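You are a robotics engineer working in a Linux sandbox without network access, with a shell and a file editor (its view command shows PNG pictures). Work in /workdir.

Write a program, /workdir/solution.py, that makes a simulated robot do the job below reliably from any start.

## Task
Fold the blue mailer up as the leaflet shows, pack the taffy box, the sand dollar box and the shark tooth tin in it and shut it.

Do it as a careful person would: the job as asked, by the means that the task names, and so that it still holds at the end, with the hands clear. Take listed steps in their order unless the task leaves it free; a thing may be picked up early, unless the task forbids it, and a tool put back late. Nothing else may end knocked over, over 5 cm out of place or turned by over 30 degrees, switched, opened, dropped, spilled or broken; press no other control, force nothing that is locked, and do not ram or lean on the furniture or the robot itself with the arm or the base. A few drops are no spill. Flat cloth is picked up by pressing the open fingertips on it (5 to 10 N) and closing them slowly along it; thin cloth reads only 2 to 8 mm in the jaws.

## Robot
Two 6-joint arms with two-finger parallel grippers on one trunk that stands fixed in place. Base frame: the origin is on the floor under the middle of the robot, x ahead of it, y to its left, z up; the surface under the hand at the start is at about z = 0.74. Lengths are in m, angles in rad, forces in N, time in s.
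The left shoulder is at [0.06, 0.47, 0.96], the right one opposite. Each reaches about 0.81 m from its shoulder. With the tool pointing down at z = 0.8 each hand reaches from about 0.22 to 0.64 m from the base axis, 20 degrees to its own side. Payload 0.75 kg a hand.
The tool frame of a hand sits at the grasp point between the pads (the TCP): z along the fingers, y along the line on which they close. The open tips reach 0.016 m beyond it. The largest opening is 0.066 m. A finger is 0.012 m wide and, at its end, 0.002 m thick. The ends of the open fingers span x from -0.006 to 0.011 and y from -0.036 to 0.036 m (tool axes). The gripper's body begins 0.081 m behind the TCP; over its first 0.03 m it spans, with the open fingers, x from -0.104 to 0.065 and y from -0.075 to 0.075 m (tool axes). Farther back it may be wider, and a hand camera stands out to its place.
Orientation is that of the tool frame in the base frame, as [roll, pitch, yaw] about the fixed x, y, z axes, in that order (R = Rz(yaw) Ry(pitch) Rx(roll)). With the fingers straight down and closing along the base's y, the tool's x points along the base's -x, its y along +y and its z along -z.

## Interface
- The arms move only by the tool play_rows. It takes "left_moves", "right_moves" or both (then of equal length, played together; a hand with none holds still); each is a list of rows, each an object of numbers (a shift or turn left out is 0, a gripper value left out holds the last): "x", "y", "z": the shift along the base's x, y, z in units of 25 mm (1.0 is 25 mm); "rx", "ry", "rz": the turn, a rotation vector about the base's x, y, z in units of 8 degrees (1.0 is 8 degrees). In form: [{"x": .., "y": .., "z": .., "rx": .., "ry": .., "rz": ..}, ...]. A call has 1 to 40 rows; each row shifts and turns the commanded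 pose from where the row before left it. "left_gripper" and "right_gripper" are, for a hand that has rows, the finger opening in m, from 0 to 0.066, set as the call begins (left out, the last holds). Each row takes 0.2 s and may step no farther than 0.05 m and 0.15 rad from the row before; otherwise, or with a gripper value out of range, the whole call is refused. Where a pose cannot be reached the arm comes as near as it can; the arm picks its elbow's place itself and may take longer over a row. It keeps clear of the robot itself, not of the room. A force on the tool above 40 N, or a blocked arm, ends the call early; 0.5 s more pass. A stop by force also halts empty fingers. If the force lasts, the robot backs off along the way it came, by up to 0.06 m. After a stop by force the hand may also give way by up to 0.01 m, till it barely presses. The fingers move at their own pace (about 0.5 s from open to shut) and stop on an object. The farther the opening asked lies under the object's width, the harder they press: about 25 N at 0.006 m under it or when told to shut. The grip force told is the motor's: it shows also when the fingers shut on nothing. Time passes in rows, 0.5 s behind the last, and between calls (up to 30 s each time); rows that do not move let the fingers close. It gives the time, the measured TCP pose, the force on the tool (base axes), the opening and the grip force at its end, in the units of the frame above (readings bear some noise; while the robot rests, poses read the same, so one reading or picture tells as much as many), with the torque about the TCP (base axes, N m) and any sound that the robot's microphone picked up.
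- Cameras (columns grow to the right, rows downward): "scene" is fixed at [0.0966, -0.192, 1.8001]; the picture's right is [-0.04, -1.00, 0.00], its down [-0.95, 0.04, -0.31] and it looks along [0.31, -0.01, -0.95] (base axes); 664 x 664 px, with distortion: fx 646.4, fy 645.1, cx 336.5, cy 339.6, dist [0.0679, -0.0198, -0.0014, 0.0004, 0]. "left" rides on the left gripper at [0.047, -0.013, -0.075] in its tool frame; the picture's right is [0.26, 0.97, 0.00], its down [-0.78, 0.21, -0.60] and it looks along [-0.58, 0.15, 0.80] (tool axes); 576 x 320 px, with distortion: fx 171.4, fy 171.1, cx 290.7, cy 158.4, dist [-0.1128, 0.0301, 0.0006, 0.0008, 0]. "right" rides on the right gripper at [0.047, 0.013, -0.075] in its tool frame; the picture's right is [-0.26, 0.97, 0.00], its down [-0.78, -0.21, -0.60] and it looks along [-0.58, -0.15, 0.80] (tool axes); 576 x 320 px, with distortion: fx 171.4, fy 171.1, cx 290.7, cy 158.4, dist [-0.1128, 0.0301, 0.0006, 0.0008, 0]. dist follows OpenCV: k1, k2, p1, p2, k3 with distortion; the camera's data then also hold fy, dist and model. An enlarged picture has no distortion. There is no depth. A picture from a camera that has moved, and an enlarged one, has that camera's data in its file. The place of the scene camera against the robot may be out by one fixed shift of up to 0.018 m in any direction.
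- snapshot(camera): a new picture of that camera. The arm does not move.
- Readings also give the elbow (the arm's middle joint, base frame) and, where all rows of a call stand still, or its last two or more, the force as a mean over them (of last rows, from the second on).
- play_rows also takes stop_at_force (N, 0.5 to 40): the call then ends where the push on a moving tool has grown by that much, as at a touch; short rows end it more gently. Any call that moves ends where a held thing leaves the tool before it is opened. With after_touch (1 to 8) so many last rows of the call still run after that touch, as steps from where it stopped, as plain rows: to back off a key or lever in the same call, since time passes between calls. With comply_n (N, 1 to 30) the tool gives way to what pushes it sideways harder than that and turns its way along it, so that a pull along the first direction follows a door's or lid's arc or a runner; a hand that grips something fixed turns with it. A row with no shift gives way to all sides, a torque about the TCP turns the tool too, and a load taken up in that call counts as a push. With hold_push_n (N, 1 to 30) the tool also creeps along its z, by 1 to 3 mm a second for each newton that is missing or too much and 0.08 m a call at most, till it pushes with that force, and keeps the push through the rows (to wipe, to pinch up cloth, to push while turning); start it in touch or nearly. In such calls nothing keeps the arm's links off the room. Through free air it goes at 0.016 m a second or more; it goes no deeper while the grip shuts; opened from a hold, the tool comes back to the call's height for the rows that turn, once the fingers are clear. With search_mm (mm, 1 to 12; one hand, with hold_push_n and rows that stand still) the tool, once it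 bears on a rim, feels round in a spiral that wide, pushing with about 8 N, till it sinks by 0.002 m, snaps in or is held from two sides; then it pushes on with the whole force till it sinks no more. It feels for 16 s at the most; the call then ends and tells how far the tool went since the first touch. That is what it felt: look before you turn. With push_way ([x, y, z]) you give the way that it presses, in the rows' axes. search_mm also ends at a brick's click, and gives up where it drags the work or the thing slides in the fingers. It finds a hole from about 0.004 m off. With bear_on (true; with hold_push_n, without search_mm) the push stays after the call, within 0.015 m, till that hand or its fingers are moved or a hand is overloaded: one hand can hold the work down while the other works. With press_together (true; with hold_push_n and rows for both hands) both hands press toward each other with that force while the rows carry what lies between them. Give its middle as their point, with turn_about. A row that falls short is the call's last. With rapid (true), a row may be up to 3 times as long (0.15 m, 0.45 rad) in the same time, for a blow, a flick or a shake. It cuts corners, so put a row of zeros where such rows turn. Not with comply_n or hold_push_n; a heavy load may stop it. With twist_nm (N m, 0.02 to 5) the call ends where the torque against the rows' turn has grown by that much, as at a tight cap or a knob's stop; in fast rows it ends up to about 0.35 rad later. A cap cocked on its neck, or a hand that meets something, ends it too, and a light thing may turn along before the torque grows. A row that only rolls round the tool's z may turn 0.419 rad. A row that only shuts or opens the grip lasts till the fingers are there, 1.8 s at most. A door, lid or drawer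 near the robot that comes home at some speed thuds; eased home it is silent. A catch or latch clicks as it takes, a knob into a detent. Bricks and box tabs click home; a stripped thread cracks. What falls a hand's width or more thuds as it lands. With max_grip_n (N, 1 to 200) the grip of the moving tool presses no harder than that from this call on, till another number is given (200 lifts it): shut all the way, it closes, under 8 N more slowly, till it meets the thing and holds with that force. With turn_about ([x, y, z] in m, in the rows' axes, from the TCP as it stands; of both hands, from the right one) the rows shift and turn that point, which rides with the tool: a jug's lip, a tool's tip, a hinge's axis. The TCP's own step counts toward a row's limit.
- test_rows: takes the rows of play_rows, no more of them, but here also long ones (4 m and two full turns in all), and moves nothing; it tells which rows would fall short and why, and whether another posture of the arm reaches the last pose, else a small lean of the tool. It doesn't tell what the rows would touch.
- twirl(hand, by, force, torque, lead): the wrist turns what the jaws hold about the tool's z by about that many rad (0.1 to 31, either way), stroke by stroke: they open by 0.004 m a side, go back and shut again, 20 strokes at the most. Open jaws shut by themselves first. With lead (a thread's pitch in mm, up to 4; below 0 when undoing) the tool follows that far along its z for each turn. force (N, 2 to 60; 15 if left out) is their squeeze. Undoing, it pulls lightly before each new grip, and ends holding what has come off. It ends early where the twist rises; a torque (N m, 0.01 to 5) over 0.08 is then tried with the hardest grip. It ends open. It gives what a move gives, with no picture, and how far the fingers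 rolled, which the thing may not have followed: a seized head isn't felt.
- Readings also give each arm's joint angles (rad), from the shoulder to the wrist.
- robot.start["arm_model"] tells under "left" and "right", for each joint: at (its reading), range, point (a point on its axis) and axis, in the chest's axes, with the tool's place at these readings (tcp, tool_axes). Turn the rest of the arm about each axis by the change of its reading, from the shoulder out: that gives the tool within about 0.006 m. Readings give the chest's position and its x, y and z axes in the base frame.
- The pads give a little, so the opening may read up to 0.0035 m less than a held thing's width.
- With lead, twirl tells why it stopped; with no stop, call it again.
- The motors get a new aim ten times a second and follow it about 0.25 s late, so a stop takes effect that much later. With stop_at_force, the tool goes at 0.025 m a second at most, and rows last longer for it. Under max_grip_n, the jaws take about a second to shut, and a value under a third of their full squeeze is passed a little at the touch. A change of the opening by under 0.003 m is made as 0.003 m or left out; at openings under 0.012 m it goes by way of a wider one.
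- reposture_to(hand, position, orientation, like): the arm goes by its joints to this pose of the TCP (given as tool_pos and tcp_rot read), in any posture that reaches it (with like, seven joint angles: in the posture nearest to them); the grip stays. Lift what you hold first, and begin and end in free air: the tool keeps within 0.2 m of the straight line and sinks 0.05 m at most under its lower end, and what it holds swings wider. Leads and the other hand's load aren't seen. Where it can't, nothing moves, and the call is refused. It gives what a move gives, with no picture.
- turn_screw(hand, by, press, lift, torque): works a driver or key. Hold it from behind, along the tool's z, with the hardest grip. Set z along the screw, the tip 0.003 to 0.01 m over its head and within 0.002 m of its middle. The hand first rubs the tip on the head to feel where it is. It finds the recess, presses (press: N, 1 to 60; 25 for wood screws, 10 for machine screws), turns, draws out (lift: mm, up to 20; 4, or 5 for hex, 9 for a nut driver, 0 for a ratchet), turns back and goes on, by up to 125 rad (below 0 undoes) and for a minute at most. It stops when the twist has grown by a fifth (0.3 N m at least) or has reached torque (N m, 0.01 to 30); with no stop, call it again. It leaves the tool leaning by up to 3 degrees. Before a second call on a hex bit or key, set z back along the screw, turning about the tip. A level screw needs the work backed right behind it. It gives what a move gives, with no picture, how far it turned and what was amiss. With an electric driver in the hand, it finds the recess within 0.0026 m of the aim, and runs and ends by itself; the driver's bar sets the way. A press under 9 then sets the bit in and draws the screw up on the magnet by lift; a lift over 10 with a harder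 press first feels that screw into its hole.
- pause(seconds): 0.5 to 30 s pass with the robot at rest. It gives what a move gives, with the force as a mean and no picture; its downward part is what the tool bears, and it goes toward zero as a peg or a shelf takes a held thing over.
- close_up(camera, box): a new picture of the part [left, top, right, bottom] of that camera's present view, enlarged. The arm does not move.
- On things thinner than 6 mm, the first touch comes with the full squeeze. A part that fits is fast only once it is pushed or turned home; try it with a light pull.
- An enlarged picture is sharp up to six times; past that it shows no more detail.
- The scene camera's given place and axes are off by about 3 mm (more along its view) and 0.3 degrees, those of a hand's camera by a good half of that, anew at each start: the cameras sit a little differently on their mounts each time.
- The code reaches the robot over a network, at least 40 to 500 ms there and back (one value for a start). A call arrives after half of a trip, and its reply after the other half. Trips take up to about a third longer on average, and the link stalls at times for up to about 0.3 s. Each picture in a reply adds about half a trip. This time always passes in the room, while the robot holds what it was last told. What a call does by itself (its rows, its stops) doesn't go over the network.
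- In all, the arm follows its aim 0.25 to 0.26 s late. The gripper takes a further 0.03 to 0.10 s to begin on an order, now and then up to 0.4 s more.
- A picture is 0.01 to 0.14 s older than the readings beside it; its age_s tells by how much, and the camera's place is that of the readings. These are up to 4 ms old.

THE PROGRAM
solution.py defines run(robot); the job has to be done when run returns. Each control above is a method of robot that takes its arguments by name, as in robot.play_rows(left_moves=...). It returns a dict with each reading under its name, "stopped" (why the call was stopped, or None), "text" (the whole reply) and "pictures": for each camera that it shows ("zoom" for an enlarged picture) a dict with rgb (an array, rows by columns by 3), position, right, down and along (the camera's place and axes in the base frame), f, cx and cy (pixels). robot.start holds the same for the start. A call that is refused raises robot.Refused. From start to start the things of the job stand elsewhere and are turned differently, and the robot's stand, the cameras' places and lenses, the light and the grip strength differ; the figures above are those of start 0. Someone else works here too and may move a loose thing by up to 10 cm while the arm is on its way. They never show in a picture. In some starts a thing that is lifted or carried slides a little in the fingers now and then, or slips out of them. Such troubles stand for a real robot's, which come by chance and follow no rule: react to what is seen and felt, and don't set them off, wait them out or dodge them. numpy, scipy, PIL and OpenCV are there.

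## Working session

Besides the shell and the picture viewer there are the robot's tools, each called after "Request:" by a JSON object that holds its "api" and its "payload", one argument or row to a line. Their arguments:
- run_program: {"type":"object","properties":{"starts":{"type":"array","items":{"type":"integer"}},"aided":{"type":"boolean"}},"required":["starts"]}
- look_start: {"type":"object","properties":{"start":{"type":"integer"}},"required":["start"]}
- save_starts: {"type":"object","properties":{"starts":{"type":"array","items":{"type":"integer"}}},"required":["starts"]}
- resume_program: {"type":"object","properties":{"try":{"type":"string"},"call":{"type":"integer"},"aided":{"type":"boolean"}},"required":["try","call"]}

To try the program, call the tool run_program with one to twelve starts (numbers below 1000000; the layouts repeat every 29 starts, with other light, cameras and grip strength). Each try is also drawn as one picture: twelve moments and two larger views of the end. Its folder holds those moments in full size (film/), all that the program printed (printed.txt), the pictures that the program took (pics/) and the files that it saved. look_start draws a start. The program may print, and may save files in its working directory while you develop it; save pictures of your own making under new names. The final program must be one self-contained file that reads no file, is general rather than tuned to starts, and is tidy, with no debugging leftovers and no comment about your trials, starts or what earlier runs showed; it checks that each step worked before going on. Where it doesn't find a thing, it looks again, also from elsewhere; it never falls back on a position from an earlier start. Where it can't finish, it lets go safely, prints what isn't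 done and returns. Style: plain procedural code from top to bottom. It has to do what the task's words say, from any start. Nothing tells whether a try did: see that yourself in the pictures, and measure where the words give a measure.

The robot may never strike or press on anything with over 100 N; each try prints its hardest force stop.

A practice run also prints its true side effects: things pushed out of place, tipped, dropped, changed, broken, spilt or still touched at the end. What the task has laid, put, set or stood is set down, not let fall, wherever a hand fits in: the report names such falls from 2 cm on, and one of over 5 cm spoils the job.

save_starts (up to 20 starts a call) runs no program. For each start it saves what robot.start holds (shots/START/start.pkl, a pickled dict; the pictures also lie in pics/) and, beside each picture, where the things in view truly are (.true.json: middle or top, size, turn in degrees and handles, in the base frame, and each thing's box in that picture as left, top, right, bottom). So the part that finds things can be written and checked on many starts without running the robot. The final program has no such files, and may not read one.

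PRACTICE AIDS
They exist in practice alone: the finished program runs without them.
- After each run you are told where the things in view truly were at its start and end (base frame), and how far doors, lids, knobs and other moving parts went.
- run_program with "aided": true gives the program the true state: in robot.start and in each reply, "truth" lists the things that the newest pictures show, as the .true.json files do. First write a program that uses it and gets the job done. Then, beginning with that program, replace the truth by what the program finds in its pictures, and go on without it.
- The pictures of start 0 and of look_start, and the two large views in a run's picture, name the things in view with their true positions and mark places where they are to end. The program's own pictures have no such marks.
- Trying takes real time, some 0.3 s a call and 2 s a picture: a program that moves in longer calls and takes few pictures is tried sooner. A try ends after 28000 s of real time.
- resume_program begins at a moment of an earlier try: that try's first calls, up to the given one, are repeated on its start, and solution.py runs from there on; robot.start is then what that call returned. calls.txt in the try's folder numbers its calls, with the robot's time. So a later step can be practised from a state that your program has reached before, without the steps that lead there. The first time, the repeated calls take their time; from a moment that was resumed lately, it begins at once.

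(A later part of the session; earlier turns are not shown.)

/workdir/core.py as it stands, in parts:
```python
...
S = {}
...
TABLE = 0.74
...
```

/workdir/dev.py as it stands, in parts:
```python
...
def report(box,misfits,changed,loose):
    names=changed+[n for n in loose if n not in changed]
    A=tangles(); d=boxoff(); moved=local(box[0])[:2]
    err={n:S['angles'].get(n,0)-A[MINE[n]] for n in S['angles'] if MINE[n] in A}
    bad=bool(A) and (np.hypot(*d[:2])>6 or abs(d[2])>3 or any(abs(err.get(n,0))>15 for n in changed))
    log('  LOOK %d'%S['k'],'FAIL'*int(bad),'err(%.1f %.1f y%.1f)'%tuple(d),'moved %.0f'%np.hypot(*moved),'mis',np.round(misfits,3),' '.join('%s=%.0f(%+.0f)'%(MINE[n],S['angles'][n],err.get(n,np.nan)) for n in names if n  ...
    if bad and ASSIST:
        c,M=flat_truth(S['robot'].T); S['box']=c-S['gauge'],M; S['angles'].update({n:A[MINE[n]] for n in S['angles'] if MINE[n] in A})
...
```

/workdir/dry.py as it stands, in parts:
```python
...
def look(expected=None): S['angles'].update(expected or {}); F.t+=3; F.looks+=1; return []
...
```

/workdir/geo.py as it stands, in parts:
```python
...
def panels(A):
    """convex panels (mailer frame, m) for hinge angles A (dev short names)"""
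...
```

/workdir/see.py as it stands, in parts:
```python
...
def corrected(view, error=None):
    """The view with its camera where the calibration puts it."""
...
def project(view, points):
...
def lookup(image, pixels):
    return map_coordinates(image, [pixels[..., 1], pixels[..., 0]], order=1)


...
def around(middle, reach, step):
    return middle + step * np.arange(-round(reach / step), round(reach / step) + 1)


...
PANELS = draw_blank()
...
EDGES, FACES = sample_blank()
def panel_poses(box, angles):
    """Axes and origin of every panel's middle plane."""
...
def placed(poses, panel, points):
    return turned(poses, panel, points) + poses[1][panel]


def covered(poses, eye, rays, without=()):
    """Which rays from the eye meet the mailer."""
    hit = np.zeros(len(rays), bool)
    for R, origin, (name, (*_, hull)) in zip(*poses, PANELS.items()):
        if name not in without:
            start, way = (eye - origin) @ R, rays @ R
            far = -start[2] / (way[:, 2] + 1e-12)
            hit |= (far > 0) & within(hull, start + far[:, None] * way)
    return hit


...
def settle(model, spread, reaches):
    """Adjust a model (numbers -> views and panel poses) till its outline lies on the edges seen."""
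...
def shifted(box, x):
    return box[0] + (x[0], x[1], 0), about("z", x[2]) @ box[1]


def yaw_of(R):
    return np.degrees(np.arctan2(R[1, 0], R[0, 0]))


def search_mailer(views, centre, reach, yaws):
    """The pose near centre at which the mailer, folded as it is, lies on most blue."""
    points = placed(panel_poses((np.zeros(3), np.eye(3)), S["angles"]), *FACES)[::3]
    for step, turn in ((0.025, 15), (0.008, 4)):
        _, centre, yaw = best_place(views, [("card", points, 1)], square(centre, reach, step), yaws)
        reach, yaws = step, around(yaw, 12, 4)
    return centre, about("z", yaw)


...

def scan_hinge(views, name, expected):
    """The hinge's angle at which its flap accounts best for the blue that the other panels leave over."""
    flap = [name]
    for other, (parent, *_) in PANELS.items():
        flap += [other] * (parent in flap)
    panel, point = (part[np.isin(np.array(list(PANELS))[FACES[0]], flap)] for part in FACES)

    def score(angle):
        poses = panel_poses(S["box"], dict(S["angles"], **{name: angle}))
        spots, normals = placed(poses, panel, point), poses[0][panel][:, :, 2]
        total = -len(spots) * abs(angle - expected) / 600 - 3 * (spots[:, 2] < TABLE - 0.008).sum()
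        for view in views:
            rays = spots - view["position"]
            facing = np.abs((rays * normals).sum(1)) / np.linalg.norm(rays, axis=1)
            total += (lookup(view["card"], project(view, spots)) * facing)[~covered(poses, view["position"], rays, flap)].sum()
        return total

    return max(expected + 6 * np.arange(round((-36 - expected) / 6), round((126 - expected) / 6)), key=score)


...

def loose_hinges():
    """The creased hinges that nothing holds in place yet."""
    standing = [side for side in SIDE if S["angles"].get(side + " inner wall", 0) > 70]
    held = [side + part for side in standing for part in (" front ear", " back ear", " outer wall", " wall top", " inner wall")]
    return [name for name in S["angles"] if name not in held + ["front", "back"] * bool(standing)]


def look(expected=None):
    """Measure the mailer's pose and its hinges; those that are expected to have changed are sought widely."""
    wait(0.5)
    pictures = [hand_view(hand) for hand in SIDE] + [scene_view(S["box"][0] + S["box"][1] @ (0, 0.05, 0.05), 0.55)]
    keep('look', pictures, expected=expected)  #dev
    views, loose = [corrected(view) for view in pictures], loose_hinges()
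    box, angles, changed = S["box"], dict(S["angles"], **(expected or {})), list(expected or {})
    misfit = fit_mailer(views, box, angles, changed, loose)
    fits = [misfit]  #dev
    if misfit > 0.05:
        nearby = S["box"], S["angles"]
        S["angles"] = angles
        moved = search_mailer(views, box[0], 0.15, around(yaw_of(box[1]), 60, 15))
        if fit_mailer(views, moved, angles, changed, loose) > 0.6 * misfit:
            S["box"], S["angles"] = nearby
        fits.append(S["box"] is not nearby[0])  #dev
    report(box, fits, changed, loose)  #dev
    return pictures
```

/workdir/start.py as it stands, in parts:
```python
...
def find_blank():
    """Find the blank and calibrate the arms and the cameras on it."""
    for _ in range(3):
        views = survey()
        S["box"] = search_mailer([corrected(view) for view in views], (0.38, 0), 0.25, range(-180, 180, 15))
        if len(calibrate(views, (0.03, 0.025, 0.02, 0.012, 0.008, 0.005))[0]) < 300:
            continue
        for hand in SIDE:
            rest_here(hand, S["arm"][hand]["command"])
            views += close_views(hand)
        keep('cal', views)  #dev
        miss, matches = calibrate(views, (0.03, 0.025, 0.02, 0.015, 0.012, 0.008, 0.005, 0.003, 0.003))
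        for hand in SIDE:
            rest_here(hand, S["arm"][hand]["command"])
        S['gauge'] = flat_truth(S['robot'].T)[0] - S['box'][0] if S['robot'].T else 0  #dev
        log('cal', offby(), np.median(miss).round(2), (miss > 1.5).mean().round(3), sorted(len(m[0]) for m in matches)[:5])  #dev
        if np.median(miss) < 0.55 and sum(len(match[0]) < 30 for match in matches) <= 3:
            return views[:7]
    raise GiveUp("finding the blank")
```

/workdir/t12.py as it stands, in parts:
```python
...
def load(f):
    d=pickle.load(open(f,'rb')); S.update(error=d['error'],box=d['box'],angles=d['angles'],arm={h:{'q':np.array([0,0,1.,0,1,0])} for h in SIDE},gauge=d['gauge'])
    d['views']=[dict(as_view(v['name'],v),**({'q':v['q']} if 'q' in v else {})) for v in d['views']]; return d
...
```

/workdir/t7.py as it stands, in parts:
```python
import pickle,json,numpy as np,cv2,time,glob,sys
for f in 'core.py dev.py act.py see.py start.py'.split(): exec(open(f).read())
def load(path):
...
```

```bash
cd /workdir && sed -n '/STEP folding the back wall/,$p' runs/054_start28/log.txt | cut -c1-170 | grep -v "LOOK.*moved [0-2] mis \[0.0[0-4][0-9]*\] $"
```

```text
STEP folding the back wall
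  to turn 1 [-2.  1.  0.]
   hold l tip [  0 -17   4] d [ 0 -2  1] F [ 5 -5 25] w0 box(-0 -0 y1)  
   leant l tip [  0 -18   4] d [ 0 -3  1] F [ 1 -3 26] w0 box(-0 -1 y1)  F=51 lFE=-7 rFE=-7
   edge r tip [  1 260   1] d [1 0 1] F [ 9 13  0] w66 box(-0 0 y1)  
   pried r tip [  0 234  95] d [ 0 -2  2] F [-1  7 -5] w66 box(-0 -0 y1)  B=11 Lid=21 Tuck=7
   let go r tip [  2 274  28] d [2 0 3] F [-2 -1  4] w66 box(-0 0 y1)  B=-0 Lid=5 Tuck=0
   under r tip [ -1 247   4] d [-1 -2  1] F [7 3 5] w36 box(-0 0 y1)  
   up r tip [  5  93 175] d [ 5  2 -3] F [ 9 11 -2] w36 box(-0 -0 y1)  B=63 Lid=20
   off r tip [  0 222 167] d [0 0 3] F [-9 -5 -3] w36 box(-0 0 y1)  B=27 Lid=8
  LOOK 16  err(-0.4 0.1 y0.5) moved 0 mis [0.002] B=27(+0) Lid=8(+0)
   up r tip [ 0 47 59] d [ 0 -4  5] F [ 5 10  8] w0 box(-0 -0 y1)  B=96
   over r tip [ 3 11 31] d [ 3  2 -1] F [11 20 24] w0 box(-0 -0 y1)  B=144 Lid=-42 lBE=-18 rBE=-18
   held r tip [ 3  9 27] d [ 3 -1 -5] F [ 1  9 16] w0 box(-0 -0 y1)  B=150 Lid=-50 lBE=-42 rBE=-42
   upright l tip [ -1 -17   3] d [-1 -2  0] F [ 8 -9 16] w0 box(-0 -1 y1)  B=85 F=70 Lid=-25 lBE=-20 lFE=-11 rBE=-20 rFE=-11
  LOOK 17 FAIL err(-0.7 -0.2 y0.8) moved 0 mis [0.004] B=84(-1) Lid=-24(+1) F=70(-0) lBE=-16(+4) rBE=-1(+19)
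CKPT folding the back wall 219 t=320
STEP folding the right ears
  LOOK 18  err(-0.4 -0.1 y0.5) moved 0 mis [0.011] rBE=-0(+20)
   gripped l tip [ 31 -65  35] d [ 1  0 -2] F [ 1 -3  5] w2 box(-0 -1 y1)  
   carried l tip [ 29 -65  36] d [-1  0 -1] F [-13  -4   4] w2 box(-2 0 y1)  
   hold l tip [34 -4  4] d [-1 -1  1] F [ 5  4 24] w0 box(1 1 y1)  
  LOOK 21  err(0.2 0.4 y0.6) moved 1 mis [0.018] lFE=2(+14)
   ear r tip [ 54 -36  16] d [-3 -5  1] F [ 5 -5  4] w0 box(-0 0 y1)  F=76 rFE=163
   back r tip [104 -24  15] d [-1  0 -1] F [-5  6 -8] w0 box(-0 0 y1)  rFE=92
   ear r tip [58 32 17] d [1 1 2] F [ 8 -5  5] w0 box(-0 0 y1)  B=76 rBE=147
   back r tip [107  22  17] d [ 2 -2  0] F [ 0 -3 -4] w0 box(-0 0 y1)  rBE=83
   front r tip [ 73 -58  31] d [1 0 1] F [ 5 -6  6] w0 box(-0 0 y1)  F=93
   back r tip [107  66 113] d [3 2 3] F [-5 12 -4] w0 box(-0 0 y1)  B=93 F=88 Lid=-11 rW=8
   done r tip [181  19  90] d [ 1 -1  0] F [-2 10 -6] w0 box(-0 0 y1)  B=86 Lid=-21 rW=1
  LOOK 22 FAIL err(0.3 0.2 y0.6) moved 1 mis [0.011] rFE=88(-3) rBE=117(+34) F=88(-0) B=86(+0) Lid=-21(-0)
CKPT folding the right ears 271 t=417
STEP folding the left ears
  LOOK 23  err(0.3 0.2 y0.4) moved 0 mis [0.016] rBE=116(+33)
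   hold r tip [-35  -5   3] d [ 0 -2  0] F [-12   9  21] w0 box(-0 1 y0)  
  LOOK 24  err(0.1 0.5 y0.6) moved 1 mis [0.029] rBE=115(+33)
   ear l tip [-57 -34  13] d [-1 -3 -2] F [-7 -4  5] w0 box(0 0 y1)  F=79 lFE=157
   back l tip [-106  -24   14] d [-1  0 -3] F [ 6  6 -8] w0 box(1 0 y1)  lFE=88
   ear l tip [-59  34  16] d [-3  2  0] F [-7 -7  6] w0 box(1 -0 y0)  B=76 lBE=150
   back l tip [-108   23   14] d [-3 -1 -2] F [-1 -3 -3] w0 box(1 -0 y0)  lBE=84
   front l tip [-74 -59  29] d [-2 -1 -1] F [ -8 -10   8] w0 box(1 -0 y0)  F=93
   back l tip [-110   69  106] d [-6  5 -4] F [ 3 12 -6] w0 box(1 -1 y-0)  B=93 F=88 Lid=-15 lW=8
   done l tip [-183   22   85] d [-3  2 -5] F [ 2 10 -8] w0 box(1 -0 y0)  B=86 Lid=-21 lW=2
  LOOK 25  err(0.2 0.2 y0.5) moved 3 mis [0.01] lFE=76(-12) lBE=96(+11) F=88(+0) B=87(+1) Lid=-23(-2) rBE=115(+33)
CKPT folding the left ears 305 t=477
STEP folding the left side
  LOOK 26  err(-0.0 0.2 y0.1) moved 0 mis [0.01] lFE=79(-10) rBE=114(+32)
   hold r tip [14 -8  3] d [ 2 -3  0] F [ 1 -2 21] w0 box(0 1 y0)  
  LOOK 27  err(0.6 -0.2 y0.5) moved 1 mis [0.058 0.   ] rBE=114(+32)
   edge l tip [-208  -22    1] d [0 0 1] F [-12  -7   6] w66 box(1 -0 y1)  
   pried l tip [-184  -26   42] d [ 8 -4 -1] F [-2  1 -8] w66 box(0 -0 y0)  lI=18 lO=12 lT=18
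   let go l tip [-223  -24   24] d [ 0 -2 -1] F [1 0 4] w66 box(0 -0 y0)  lI=6 lO=0 lT=5
   under l tip [-197  -22    4] d [0 0 0] F [-3 -5  6] w36 box(0 -0 y0)  
   up l tip [-76 -26 101] d [ 0 -4  0] F [-8 -5  2] w36 box(0 -0 y0)  lBE=89 lI=12 lO=88 lT=13
   off l tip [-172   -1   61] d [-2 -1 -1] F [-4 -6  4] w48 box(0 -0 y0)  lBE=84 lI=7 lO=41 lT=6
  LOOK 28  err(-0.2 -0.4 y0.2) moved 1 mis [0.069 0.   ] lO=39(-2) lI=18(+11) rBE=113(+31)
   o85 l tip [-97  -2  81] d [ 0 -2  0] F [-5 -8  3] w48 box(-0 -0 y0)  lBE=88 lO=83
   roll102 l tip [-68  -2  52] d [-2 -2 -6] F [-5 -5  9] w48 box(-0 -0 y0)  lI=33 lO=90 lT=94
   roll130 l tip [-48   1  28] d [-4  1 -2] F [-1 -1  5] w48 box(-5 -0 y0)  lT=98
   pinch l tip [-84  -2  21] d [ 1 -2  3] F [-1 -2  8] w18 box(-3 -1 y0)  lI=89 lT=79
   hard l tip [-85  -1  21] d [ 0 -1  3] F [-1 -1  8] w9 box(-0 -0 y0)  lI=110 lT=70
  TEXT 340 heard: click
   eased l tip [-86  -1  17] d [-1 -1  1] F [ 1  1 25] w9 box(-0 -0 y0)  lI=96 lT=84
   off l tip [-88   0  97] d [-3  0 -3] F [ 2  1 -6] w41 box(-2 6 y0)  
  LOOK 29  err(-0.4 0.7 y0.2) moved 5 mis [0.011] lO=90(+1) rBE=113(+30)
CKPT folding the left side 350 t=546
STEP folding the right side
  LOOK 30  err(-0.5 0.5 y0.2) moved 0 mis [0.013] rBE=113(+30)
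   hold l tip [-15  -6   4] d [-3 -1  1] F [ 3  2 21] w0 box(1 0 y0)  
  LOOK 31  err(0.1 0.0 y0.6) moved 1 mis [0.022] rBE=112(+29)
   edge r tip [208 -23   1] d [-1 -1  1] F [13 -7  0] w66 box(0 0 y1)  
   pried r tip [190 -23  45] d [-2 -1  1] F [ 6  0 -5] w66 box(-0 -0 y0)  rI=27 rT=20
   let go r tip [223 -24  25] d [ 0 -2  0] F [-2  1  4] w65 box(-0 -0 y0)  rI=9 rT=5
   under r tip [195 -22   4] d [-2  0  0] F [ 4 -5  5] w36 box(-0 -0 y0)  
   up r tip [ 75 -26 102] d [-1 -4  2] F [ 9 -7  2] w36 box(-0 -0 y0)  rI=19 rO=84 rT=14
   off r tip [170  -3  64] d [ 0 -3  2] F [ 3 -6  4] w48 box(-0 -0 y0)  rI=12 rO=39 rT=8
  LOOK 32  err(0.5 0.1 y0.2) moved 1 mis [0.04] rO=40(+0) rI=19(+7) rBE=112(+29)
   o85 r tip [96 -2 83] d [-1 -2  1] F [ 6 -7  4] w48 box(0 0 y0)  rBE=88 rO=81
   roll102 r tip [68 -6 52] d [ 3 -6 -6] F [ 6 -7  8] w48 box(0 0 y0)  rI=28 rO=89 rT=99
   roll130 r tip [49 -1 29] d [ 5 -1 -1] F [ 8 -6  5] w48 box(0 0 y0)  rI=39
   pinch r tip [83 -3 22] d [-2 -3  4] F [ 0 -1 11] w16 box(2 -3 y1)  rI=96 rT=74
   hard r tip [84 -3 22] d [-1 -3  4] F [ 0 -2  8] w9 box(0 -1 y1)  rI=110 rT=70
  TEXT 385 heard: click
   eased r tip [84 -3 18] d [-1 -3  2] F [-4  2 24] w9 box(0 -1 y1)  B=89 rI=96 rT=84
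   off r tip [87 -2 99] d [ 2 -2 -1] F [ 0 -1 -6] w40 box(0 0 y1)  
  LOOK 33  err(0.1 0.6 y0.8) moved 1 mis [0.011] rO=84(-5)
CKPT folding the right side 395 t=614
STEP creasing the tuck flap
   hold r tip [-20 -10   4] d [ 0 -2  1] F [-11   8  22] w0 box(-0 0 y1)  rI=88 rT=92
  LOOK 35  err(0.3 0.4 y0.8) moved 1 mis [0.019] Lid=-22(+0) Tuck=0(-1)
   pinched l tip [-60  99 169] d [-1  0 -2] F [ -5 -10   4] w2 box(0 0 y1)  
   rolled l tip [-61  64 150] d [-2  1  1] F [-2 -9  6] w2 box(0 0 y1)  Lid=-18 Tuck=118 lW=-25
   off l tip [-152   75  167] d [-2  1 -2] F [  3  10 -10] w20 box(0 0 y1)  Tuck=60 lW=-11
  LOOK 36  err(0.7 0.3 y0.7) moved 1 mis [0.029] Lid=-19(+1) Tuck=60(-1)
CKPT creasing the tuck flap 424 t=665
STEP folding the left wing
   hold r tip [-17 -11   4] d [ 3 -3  1] F [-10   6  27] w0 box(-0 1 y1)  rI=84 rT=95
   wing l tip [-53  67  96] d [-5  2 -4] F [-6 -8  5] w0 box(1 -0 y1)  Lid=-38 lW=169
   off l tip [-129   18  112] d [-4  0 -2] F [ 4  9 -7] w0 box(1 -0 y2)  lW=97
  LOOK 38  err(0.3 -0.1 y0.8) moved 1 mis [0.022] Lid=-26(+1) lW=99(+2)
CKPT folding the left wing 444 t=700
STEP folding the right wing
   hold l tip [16 -9  6] d [-4 -1  3] F [ 2  1 28] w0 box(2 2 y1) t1 Lid=-27 lI=85 lT=94
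   wing r tip [50 66 92] d [ 2 -4 -6] F [ 6 -8  6] w0 box(3 -0 y0)  Lid=-38 rW=172
   off r tip [128  23 118] d [ 2 -2  1] F [-5  9 -7] w0 box(2 -0 y0)  rW=99
  LOOK 40  err(0.4 0.3 y0.6) moved 1 mis [0.03] Lid=-26(+1) rW=99(-0)
CKPT folding the right wing 464 t=734
STEP packing the taffy box
  taffy box seen [-1.  0.  0.] err [-3. -0.] y2
   gripped l tip [-461   -6    6] d [-2  3  0] F [-1 -6  1] w44 box(0 0 y1)  Lid=-27
  STOP call 472 stopped in row 6 (left hand): the held thing left the tool; the commanded pose is now the measured one
UPSET packing the taffy box stopped in row 6 (left hand): the held thing left the tool; the commanded pose is now the measured one
STEP packing the taffy box
  LOOK 42  err(0.4 0.2 y0.7) moved 0 mis [0.027] Lid=-26(+1) Tuck=58(-3) lW=98(+1) rW=100(+1)
  taffy box inside 0.00 [-40. -14.   0.] at [-443.   -5.    8.] yaw 8 tilt 0
  taffy box seen [-1.  0.  0.] err [-4. -0.] y1
   gripped l tip [-443   -8    5] d [-1 -1 -1] F [0 1 3] w44 box(0 0 y1)  
   down l tip [ 1 -3  9] d [ 1 -1 -1] F [-13 -11   4] w44 box(2 1 y1) t1 
  LOOK 46  err(0.6 0.4 y0.5) moved 1 mis [0.084 0.   ] 
  taffy box inside 2.99 [-2. -4.  0.] at [-2. -3. 11.] yaw 0 tilt 0
CKPT packing the taffy box 520 t=813
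STEP packing the sand dollar box
  sand dollar box seen [-1.  0.  0.] err [ 4. -1.] y0
   gripped r tip [430 -17   6] d [-1  0  0] F [ 0 -5  4] w51 box(1 0 y0)  
  LOOK 48  err(0.4 0.3 y0.4) moved 0 mis [0.099 0.   ] 
   down r tip [-30  -3  24] d [-1 -1 -2] F [ 15 -10   4] w51 box(0 0 y0)  
  LOOK 49  err(0.6 0.4 y0.5) moved 0 mis [0.07 0.  ] 
  sand dollar box inside 1.66 [-32.  -4.   0.] at [-30.  -3.  27.] yaw 0 tilt 0
CKPT packing the sand dollar box 542 t=854
STEP packing the shark tooth tin
  shark tooth tin seen [-1. -1.  0.] err [ 4. -1.] y0
   gripped r tip [ 452 -112    6] d [-3  1  0] F [0 1 1] w52 box(1 0 y0)  
  LOOK 51  err(0.5 0.3 y0.4) moved 0 mis [0.075 0.   ] 
   down r tip [30 -4 25] d [ 1 -2 -1] F [12 -9  3] w52 box(0 0 y0)  
  LOOK 52  err(0.7 0.3 y0.5) moved 0 mis [0.079 0.   ] 
  shark tooth tin inside 3.00 [ 26. -10.   0.] at [30. -4. 27.] yaw -13 tilt 0
CKPT packing the shark tooth tin 564 t=894
STEP shutting the lid
  LOOK 53  err(0.7 0.1 y0.5) moved 0 mis [0.118 0.   ] 
   holding r tip [85  0 59] d [ 3  0 -2] F [-3  4 21] w12 box(-0 0 y1)  
   lid l tip [ -2 -32  67] d [-2  0 -3] F [-2 -1 10] w0 box(1 -1 y1)  Lid=85 Tuck=50
   up l tip [ -3  46 144] d [-3  2 -4] F [ -9 -11   1] w0 box(1 -1 y1)  F=91 Lid=51
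  LOOK 54  err(1.2 0.9 y-0.3) moved 2 mis [0.035] Lid=54(+3) Tuck=52(+0)
   tuck145/52 l tip [ 24 -65 104] d [-1  0 -3] F [2 1 3] w57 box(1 1 y-0)  Lid=55 Tuck=58
   tuck135/76 l tip [ 24 -51 107] d [-1  0 -6] F [-14  -8   0] w57 box(1 1 y-0)  Tuck=72
   tuck138/90 l tip [ 24 -46  97] d [-1  2 -3] F [ 3 -3  6] w57 box(1 1 y-0)  Tuck=93
   tuck141/103 l tip [ 24 -43  85] d [-1  0 -5] F [-8 -8  4] w57 box(1 1 y-0)  Lid=61 Tuck=106
   tuck143/116 l tip [ 21 -27  82] d [-4  9 -2] F [-13 -10   2] w57 box(3 13 y-8)  Tuck=116
   tuck150/116 l tip [ 20 -29  72] d [-5 10 -1] F [ 2 -3  6] w57 box(3 14 y-8)  Lid=69
   tuck157/114 l tip [ 19 -32  56] d [-6  8 -6] F [-9 -7  2] w57 box(3 14 y-8)  Lid=77 Tuck=112
   off l tip [ 24 -73 118] d [-1 -3 -2] F [ 2  1 -8] w57 box(3 14 y-8)  Lid=74 Tuck=100
  LOOK 55  err(1.2 1.1 y0.4) moved 13 mis [0.047] Lid=74(+1) Tuck=103(+4)
   lid l tip [ -3 -35  58] d [-3 -3  1] F [-10 -10  22] w0 box(1 1 y0)  Lid=92 Tuck=88
   up l tip [  0 -18 102] d [ 0  0 -4] F [ 2  3 -6] w0 box(1 1 y0)  
  LOOK 56  err(0.4 0.5 y0.2) moved 2 mis [0.028] Lid=92(+0) Tuck=89(+1)
CKPT shutting the lid 610 t=981
END 91.5 88.0
```

View /workdir/runs/054_start15/film.png

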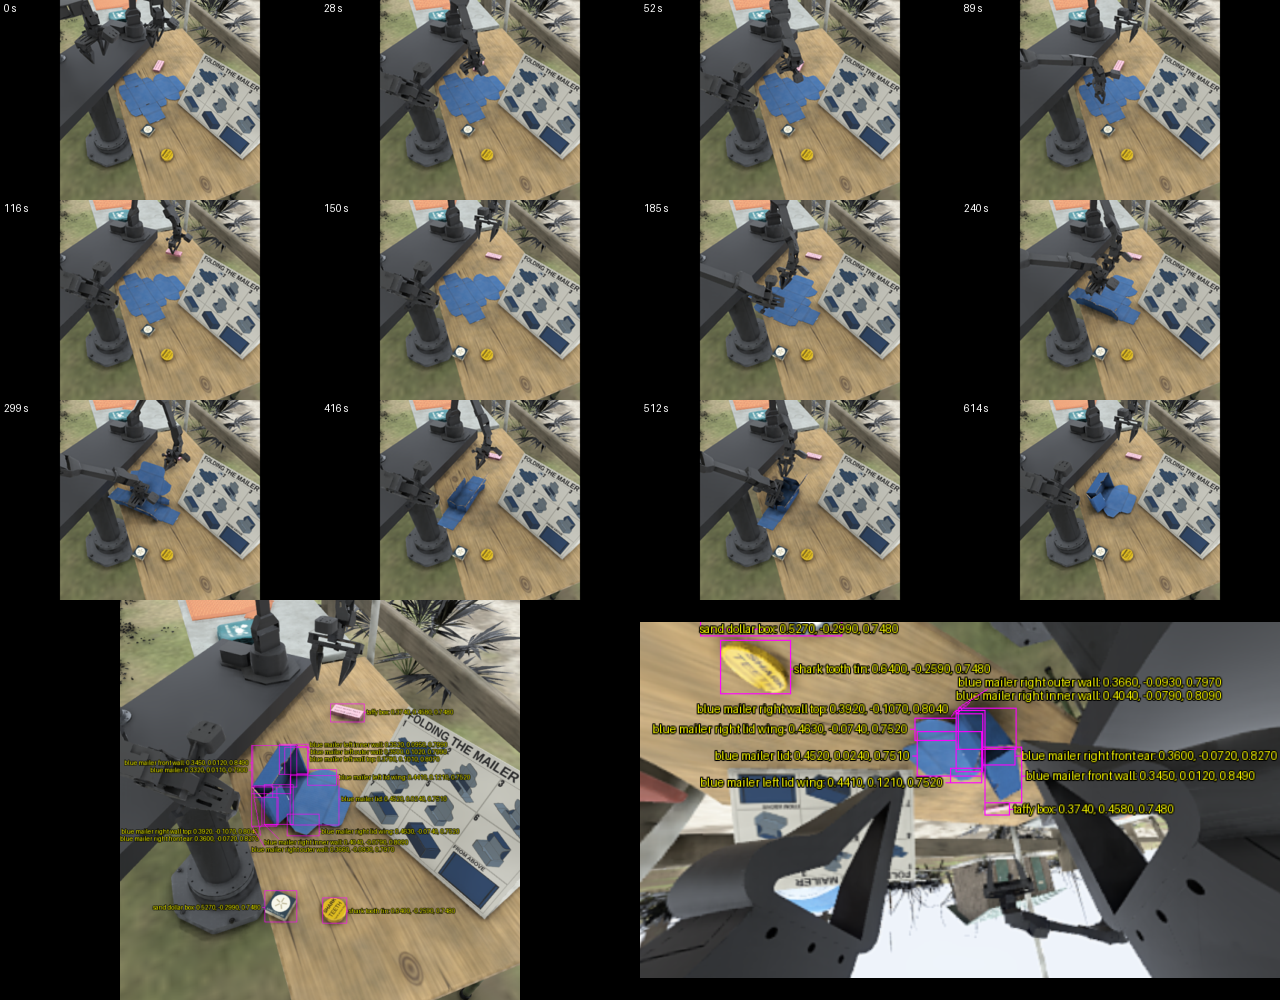

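```bash
cd /workdir && cat t12.py t13.py t11.py; ls runs/054_start21 runs/054_start12; tail -3 runs/054_start15/calls.txt | cut -c1-300; grep -n "^ *37[01]" runs/054_start15/calls.txt | cut -c1-600
```

```text
# montage of saved looks with the model drawn: t12.py out.png size files...
import sys,glob,pickle
for f in ('core.py','dev.py','see.py','find.py','act.py'): exec(open(f).read())
def load(f):
    d=pickle.load(open(f,'rb')); S.update(error=d['error'],box=d['box'],angles=d['angles'],arm={h:{'q':np.array([0,0,1.,0,1,0])} for h in SIDE},gauge=d['gauge'])
    d['views']=[dict(as_view(v['name'],v),**({'q':v['q']} if 'q' in v else {})) for v in d['views']]; return d
if __name__=='__main__':
    size=float(sys.argv[1]); rows=[]
    for f in sys.argv[2:]:
        d=load(f); row=[]
        for v in d['views'][:3]:
            v=corrected(v); P=S['box'][0]+.04*UP; q=project(v,P); h=size/2*v['f']/np.linalg.norm(P-v['position']); k=130/h
            row.append(cv2.warpAffine(v['rgb'],np.array([[k,0,130-k*q[0]],[0,k,130-k*q[1]]]),(260,260),flags=cv2.INTER_CUBIC))
        rows.append(np.hstack(row))
    if len(rows)%2: rows.append(rows[0]*0)
    cv2.imwrite('m0.png',np.vstack([np.hstack(rows[i:i+2]) for i in range(0,len(rows),2)])[:,:,::-1])
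from t12 import *
import t12
for f in sys.argv[1:]:
    d=load(f); out=[]
    for name in ITEMS:
        t=d['truth'].get(name)
        if not t: continue
        c=np.array(t['centre'])-d['gauge']; 
        if np.linalg.norm(c[:2]-S['box'][0][:2])>.08 or (name==TAFFY and int(f[-11:-9]) in (49,63)): continue
        for v in d['views']:
            v=coloured(v); colour=np.log(cv2.GaussianBlur(v["rgb"], (0, 0), 0.7).astype(np.float32) + 5)
            px=project(v,np.c_[REGION,np.full(len(REGION),TABLE)]); px=px[lookup(v['tone'],px)<-.13].astype(int); wood=np.median(colour[px[:,1],px[:,0]],0)
            q=project(v,np.r_[c[:2],t['centre'][2]+.008]+ring(.012,0)).astype(int); r,l,b=np.median(colour[q[:,1],q[:,0]]-wood,0)
            key={TAFFY:'pink',SAND:'cream',TIN:'yellow'}[name]
            out.append('%s %s l%.2f r%.2f b%.2f m%.2f'%(name[:2],v['name'][0],l,r-l,b-l,v[key][q[:,1],q[:,0]].mean()))
    print(f[5:17],' | '.join(out))
import sys,glob,pickle
for f in ('core.py','dev.py','see.py','find.py','act.py'): exec(open(f).read())
for run in sys.argv[1:]:
    print(run)
    for f in sorted(glob.glob(run+'/v*_look.pkl'))[:24]:
        d=pickle.load(open(f,'rb'))
        if d['angles']: break
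        c,M=flat_truth(d['truth']); c=c-d['gauge']
        print(f[-12:-9],'prior',d['box'][0][:2].round(3),round(yaw_of(d['box'][1])),'true',c[:2].round(3),round(yaw_of(M)), 'hands',[ (true_pose(v['name'],v['q'],d['error'][v['name']])[0]).round(3) for v in d['views'][:2]])
runs/054_start12:
calls.txt
ck_106_169.7_0.385.pkl
ck_122_196.4_0.387.pkl
ck_72_101.0_0.385.pkl
ck_88_125.3_0.386.pkl
film
film.png
log.txt
pics
printed.txt
solution.py
v01_cal.pkl
v02_sand.pkl
v03_sand.pkl
v04_shar.pkl
v05_shar.pkl
v06_taff.pkl
v07_taff.pkl
v08_look.pkl
v09_look.pkl

runs/054_start21:
calls.txt
ck_104_135.8_0.381.pkl
ck_120_161.6_0.385.pkl
ck_72_89.3_0.382.pkl
ck_88_111.3_0.382.pkl
film
film.png
log.txt
pics
printed.txt
solution.py
v01_cal.pkl
v02_shar.pkl
v03_shar.pkl
v04_sand.pkl
v05_sand.pkl
v06_taff.pkl
v07_taff.pkl
v08_look.pkl
v09_look.pkl
380 613.3 s snapshot
381 613.5 s snapshot
382 613.8 s close_up
370:370 598.3 s play_rows
371:371 599.3 s play_rows
```

```bash
cd /workdir && cat > t15.py <<'EOF'
# re-run saved looks offline: t15.py [-d] files...   (-d draws the fit into m0.png)
from t12 import *
import types
files=[f for f in sys.argv[1:] if f!='-d']; DRAW='-d' in sys.argv; rows=[]
import t12
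G=vars(t12)
for f in files:
    d=load(f); pics=d['views']; it=iter(pics); out=[]
    S['robot']=types.SimpleNamespace(T=d['truth'],n=d['n']); S['k']=int(f.split('/')[-1][1:].split('_')[0])
    G.update(wait=lambda s:0,hand_view=lambda h:next(it),scene_view=lambda *a:next(it),keep=lambda *a,**k:0,log=lambda *a:out.append(' '.join(map(str,a))))
    t=time.time(); look(d['expected'])
    if DRAW or 'FAIL' in out[0] or len(files)<12: print(f.split('/')[1],out[0],'%.1fs'%(time.time()-t))
    if DRAW:
        row=[]; poses=panel_poses(S['box'],S['angles'])
        for v in pics[:3]:
            v=corrected(v); P=S['box'][0]+S['box'][1]@(0,.03,.03); q=project(v,P); h=.28*v['f']/np.linalg.norm(P-v['position']); k=200/h
            if v['name']!='scene': q=np.array([288,160]); k=400/576
            im=cv2.warpAffine(v['rgb'],np.array([[k,0,200-k*q[0]],[0,k,150-k*q[1]]]),(400,300),flags=cv2.INTER_CUBIC)
            for x in (project(v,placed(poses,EDGES[0],EDGES[1]))-q)*k+(200,150):
                if 0<=x[0]<400 and 0<=x[1]<300: im[int(x[1]),int(x[0])]=(255,0,0)
            row.append(im)
        rows.append(np.hstack(row))
if DRAW: cv2.imwrite('m0.png',np.vstack(rows)[:,:,::-1])
EOF
python3 t15.py -d runs/054_start21/v09_look.pkl runs/054_start12/v09_look.pkl runs/054_start24/v17_look.pkl
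```

```text
054_start21   LOOK 9 FAIL err(0.5 -0.6 y-3.7) moved 4 mis [0.034]  0.1s
054_start12   LOOK 9 FAIL err(-0.1 2.5 y-4.8) moved 11 mis [0.043]  0.1s
054_start24   LOOK 17 FAIL err(1.0 13.9 y0.5) moved 83 mis [0.247 1.   ] F=79(+8) lFE=14(+29) rFE=12(+26) B=29(-42) Lid=30(+43) 1.1s
```

View /workdir/m0.png

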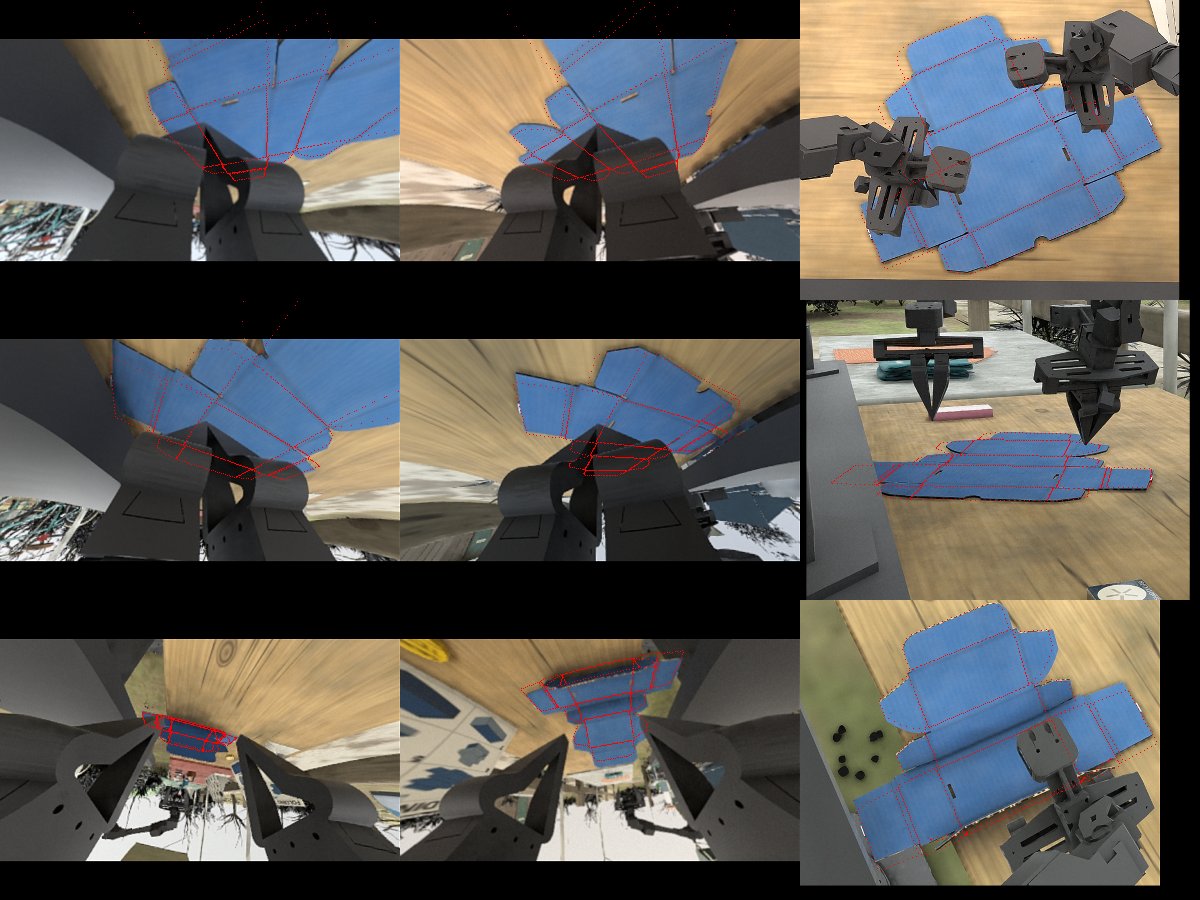

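```bash
cd /workdir && cp see.py old/see_054.py && python3 - <<'EOF'
s=open('see.py').read()
s=s.replace('''def covered(poses, eye, rays, without=()):
    """Which rays from the eye meet the mailer."""
    hit = np.zeros(len(rays), bool)
    for R, origin, (name, (*_, hull)) in zip(*poses, PANELS.items()):
        if name not in without:''','''def covered(poses, eye, rays, names=PANELS):
    """Which rays from the eye meet one of these panels."""
    hit = np.zeros(len(rays), bool)
    for R, origin, (name, (*_, hull)) in zip(*poses, PANELS.items()):
        if name in names:''')
a=s.index('def scan_hinge'); b=s.index('def loose_hinges')
s=s[:a]+'''def blue_under(views, poses, flap, others):
    """How much blue, less wood, the panels of a flap cover in the views where the other panels don't."""
    panel, point = (part[np.isin(np.array(list(PANELS))[FACES[0]], flap)] for part in FACES)
    spots, normals = placed(poses, panel, point), poses[0][panel][:, :, 2]
    total = -3 * (spots[:, 2] < TABLE - 0.008).sum()
    for view in views:
        rays = spots - view["position"]
        facing = np.abs((rays * normals).sum(1)) / np.linalg.norm(rays, axis=1)
        total += (lookup(view["card"], project(view, spots)) * facing)[~covered(poses, view["position"], rays, others)].sum()
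    return total


def scan_hinge(views, box, angles, name, expected):
    """The hinge's angle at which its flap accounts best for the blue that the other panels leave over."""
    flap = [name]
    for other, (parent, *_) in PANELS.items():
        flap += [other] * (parent in flap)
    doubt = 16 * sum(PANELS[part][3].volume for part in flap)
    score = lambda angle: blue_under(views, panel_poses(box, dict(angles, **{name: angle})), flap,
                                     set(PANELS) - set(flap)) - doubt * abs(angle - expected)
    return max(expected + 6 * np.arange(round((-36 - expected) / 6), round((126 - expected) / 6)), key=score)


def fit_mailer(views, box, expected, changed, loose):
    """Fit the mailer to the views: its pose, its hinges' angles, the share of it on wood, and the blue it covers."""
    angles, free = dict(expected), list(dict.fromkeys(changed + loose))
    bent = lambda x: dict(angles, **{name: angles[name] + d for name, d in zip(free, x[3:])})
    for _ in range(4):
        angles.update({name: expected[name] for name in loose if name not in changed})
        for name in changed * min(2, len(changed)):
            angles[name] = scan_hinge(views, box, angles, name, expected[name])
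        x, _, _ = settle(lambda x: (views, panel_poses(shifted(box, x), bent(x))),
                         np.r_[0.015, 0.015, 8, [8] * len(free)], (0.02, 0.015, 0.01, 0.006, 0.004, 0.003, 0.003))
        box, angles = shifted(box, x), bent(x)
        if np.hypot(x[0], x[1]) < 0.003 and abs(x[2]) < 1:
            break
    poses, names = panel_poses(box, angles), list(PANELS)
    card = np.concatenate([lookup(view["card"], project(view, placed(poses, *FACES))) for view in views])
    return box, angles, (1 + (card < -0.5).sum()) / (1 + (np.abs(card) > 0.5).sum()), \\
        sum(blue_under(views, poses, [name], names[:k]) for k, name in enumerate(names))


'''+s[b:]
a=s.index('    box, angles, changed = S["box"], dict(S["angles"], **(expected or {}))'); b=s.index('    return pictures')
s=s[:a]+'''    box, angles, changed = S["box"], dict(S["angles"], **(expected or {})), list(expected or {})
    S["box"], S["angles"], misfit, blue = fit_mailer(views, box, angles, changed, loose)
    fits = [misfit, blue]  #dev
    if misfit > 0.04:
        moved = search_mailer(views, angles, box[0], 0.15, around(yaw_of(box[1]), 60, 15))
        moved = fit_mailer(views, moved, angles, changed, loose)
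        fits += moved[2:]  #dev
        if moved[2] < misfit and moved[3] > blue + 15:
            S["box"], S["angles"] = moved[:2]
    report(box, fits, changed, loose)  #dev
'''+s[b:]
s=s.replace('''def search_mailer(views, centre, reach, yaws):
    """The pose near centre at which the mailer, folded as it is, lies on most blue."""
    points = placed(panel_poses((np.zeros(3), np.eye(3)), S["angles"]), *FACES)[::3]''','''def search_mailer(views, angles, centre, reach, yaws):
    """The pose near centre at which the mailer, with its hinges at these angles, lies on most blue."""
    points = placed(panel_poses((np.zeros(3), np.eye(3)), angles), *FACES)[::3]''')
open('see.py','w').write(s)
s=open('start.py').read()
s=s.replace('for view in views], (0.38, 0), 0.25,','for view in views], {}, (0.38, 0), 0.25,')
open('start.py','w').write(s)
s=open('dev.py').read()
s=s.replace("'mis',np.round(misfits,3),","'mis',' '.join('%.3g'%m for m in misfits),")
open('dev.py','w').write(s)
EOF
python3 t15.py runs/054_start21/v09_look.pkl runs/054_start12/v09_look.pkl runs/054_start24/v17_look.pkl; time python3 t15.py runs/05[34]_start*/v*_look.pkl | cut -c1-200
```

```text
054_start21   LOOK 9  err(-0.1 0.6 y-0.0) moved 4 mis 0.00452 1.33e+03  0.3s
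054_start12   LOOK 9  err(0.4 -0.9 y-0.6) moved 10 mis 0.0058 820  0.2s
054_start24   LOOK 17  err(1.3 -1.1 y0.5) moved 68 mis 0.245 1.21e+03 0.0115 1.63e+03 F=72(+0) lFE=-14(+0) rFE=-3(+11) B=69(-1) Lid=-11(+3) 2.2s
054_start15   LOOK 31 FAIL err(-5.9 -58.8 y-0.4) moved 8 mis 0.0844 557 0.0438 543 rFE=64(-24) Lid=92(+115) rBE=-42(-132) rO=88(+37) rI=20(-25) 2.3s
054_start27   LOOK 23 FAIL err(0.4 -0.1 y-0.1) moved 1 mis 0.0144 1.42e+03 rFE=88(-3) rBE=111(+28) F=87(+0) B=86(+0) Lid=-22(-0) 0.4s
054_start27   LOOK 26 FAIL err(0.4 -0.1 y-0.2) moved 2 mis 0.0187 1.39e+03 lFE=87(-1) lBE=117(+35) F=88(+1) B=86(+1) Lid=-23(-1) 0.4s
054_start28   LOOK 17 FAIL err(-0.7 -0.2 y0.8) moved 0 mis 0.00363 1.02e+03 B=84(-1) Lid=-24(+1) F=70(-0) lBE=-16(+4) rBE=-1(+19) 0.4s
054_start28   LOOK 22 FAIL err(0.3 0.2 y0.6) moved 1 mis 0.0108 1.42e+03 rFE=88(-3) rBE=117(+34) F=88(-0) B=86(+0) Lid=-21(-0) 0.4s
real	1m12.270s
user	1m11.895s
sys	0m0.308s
```

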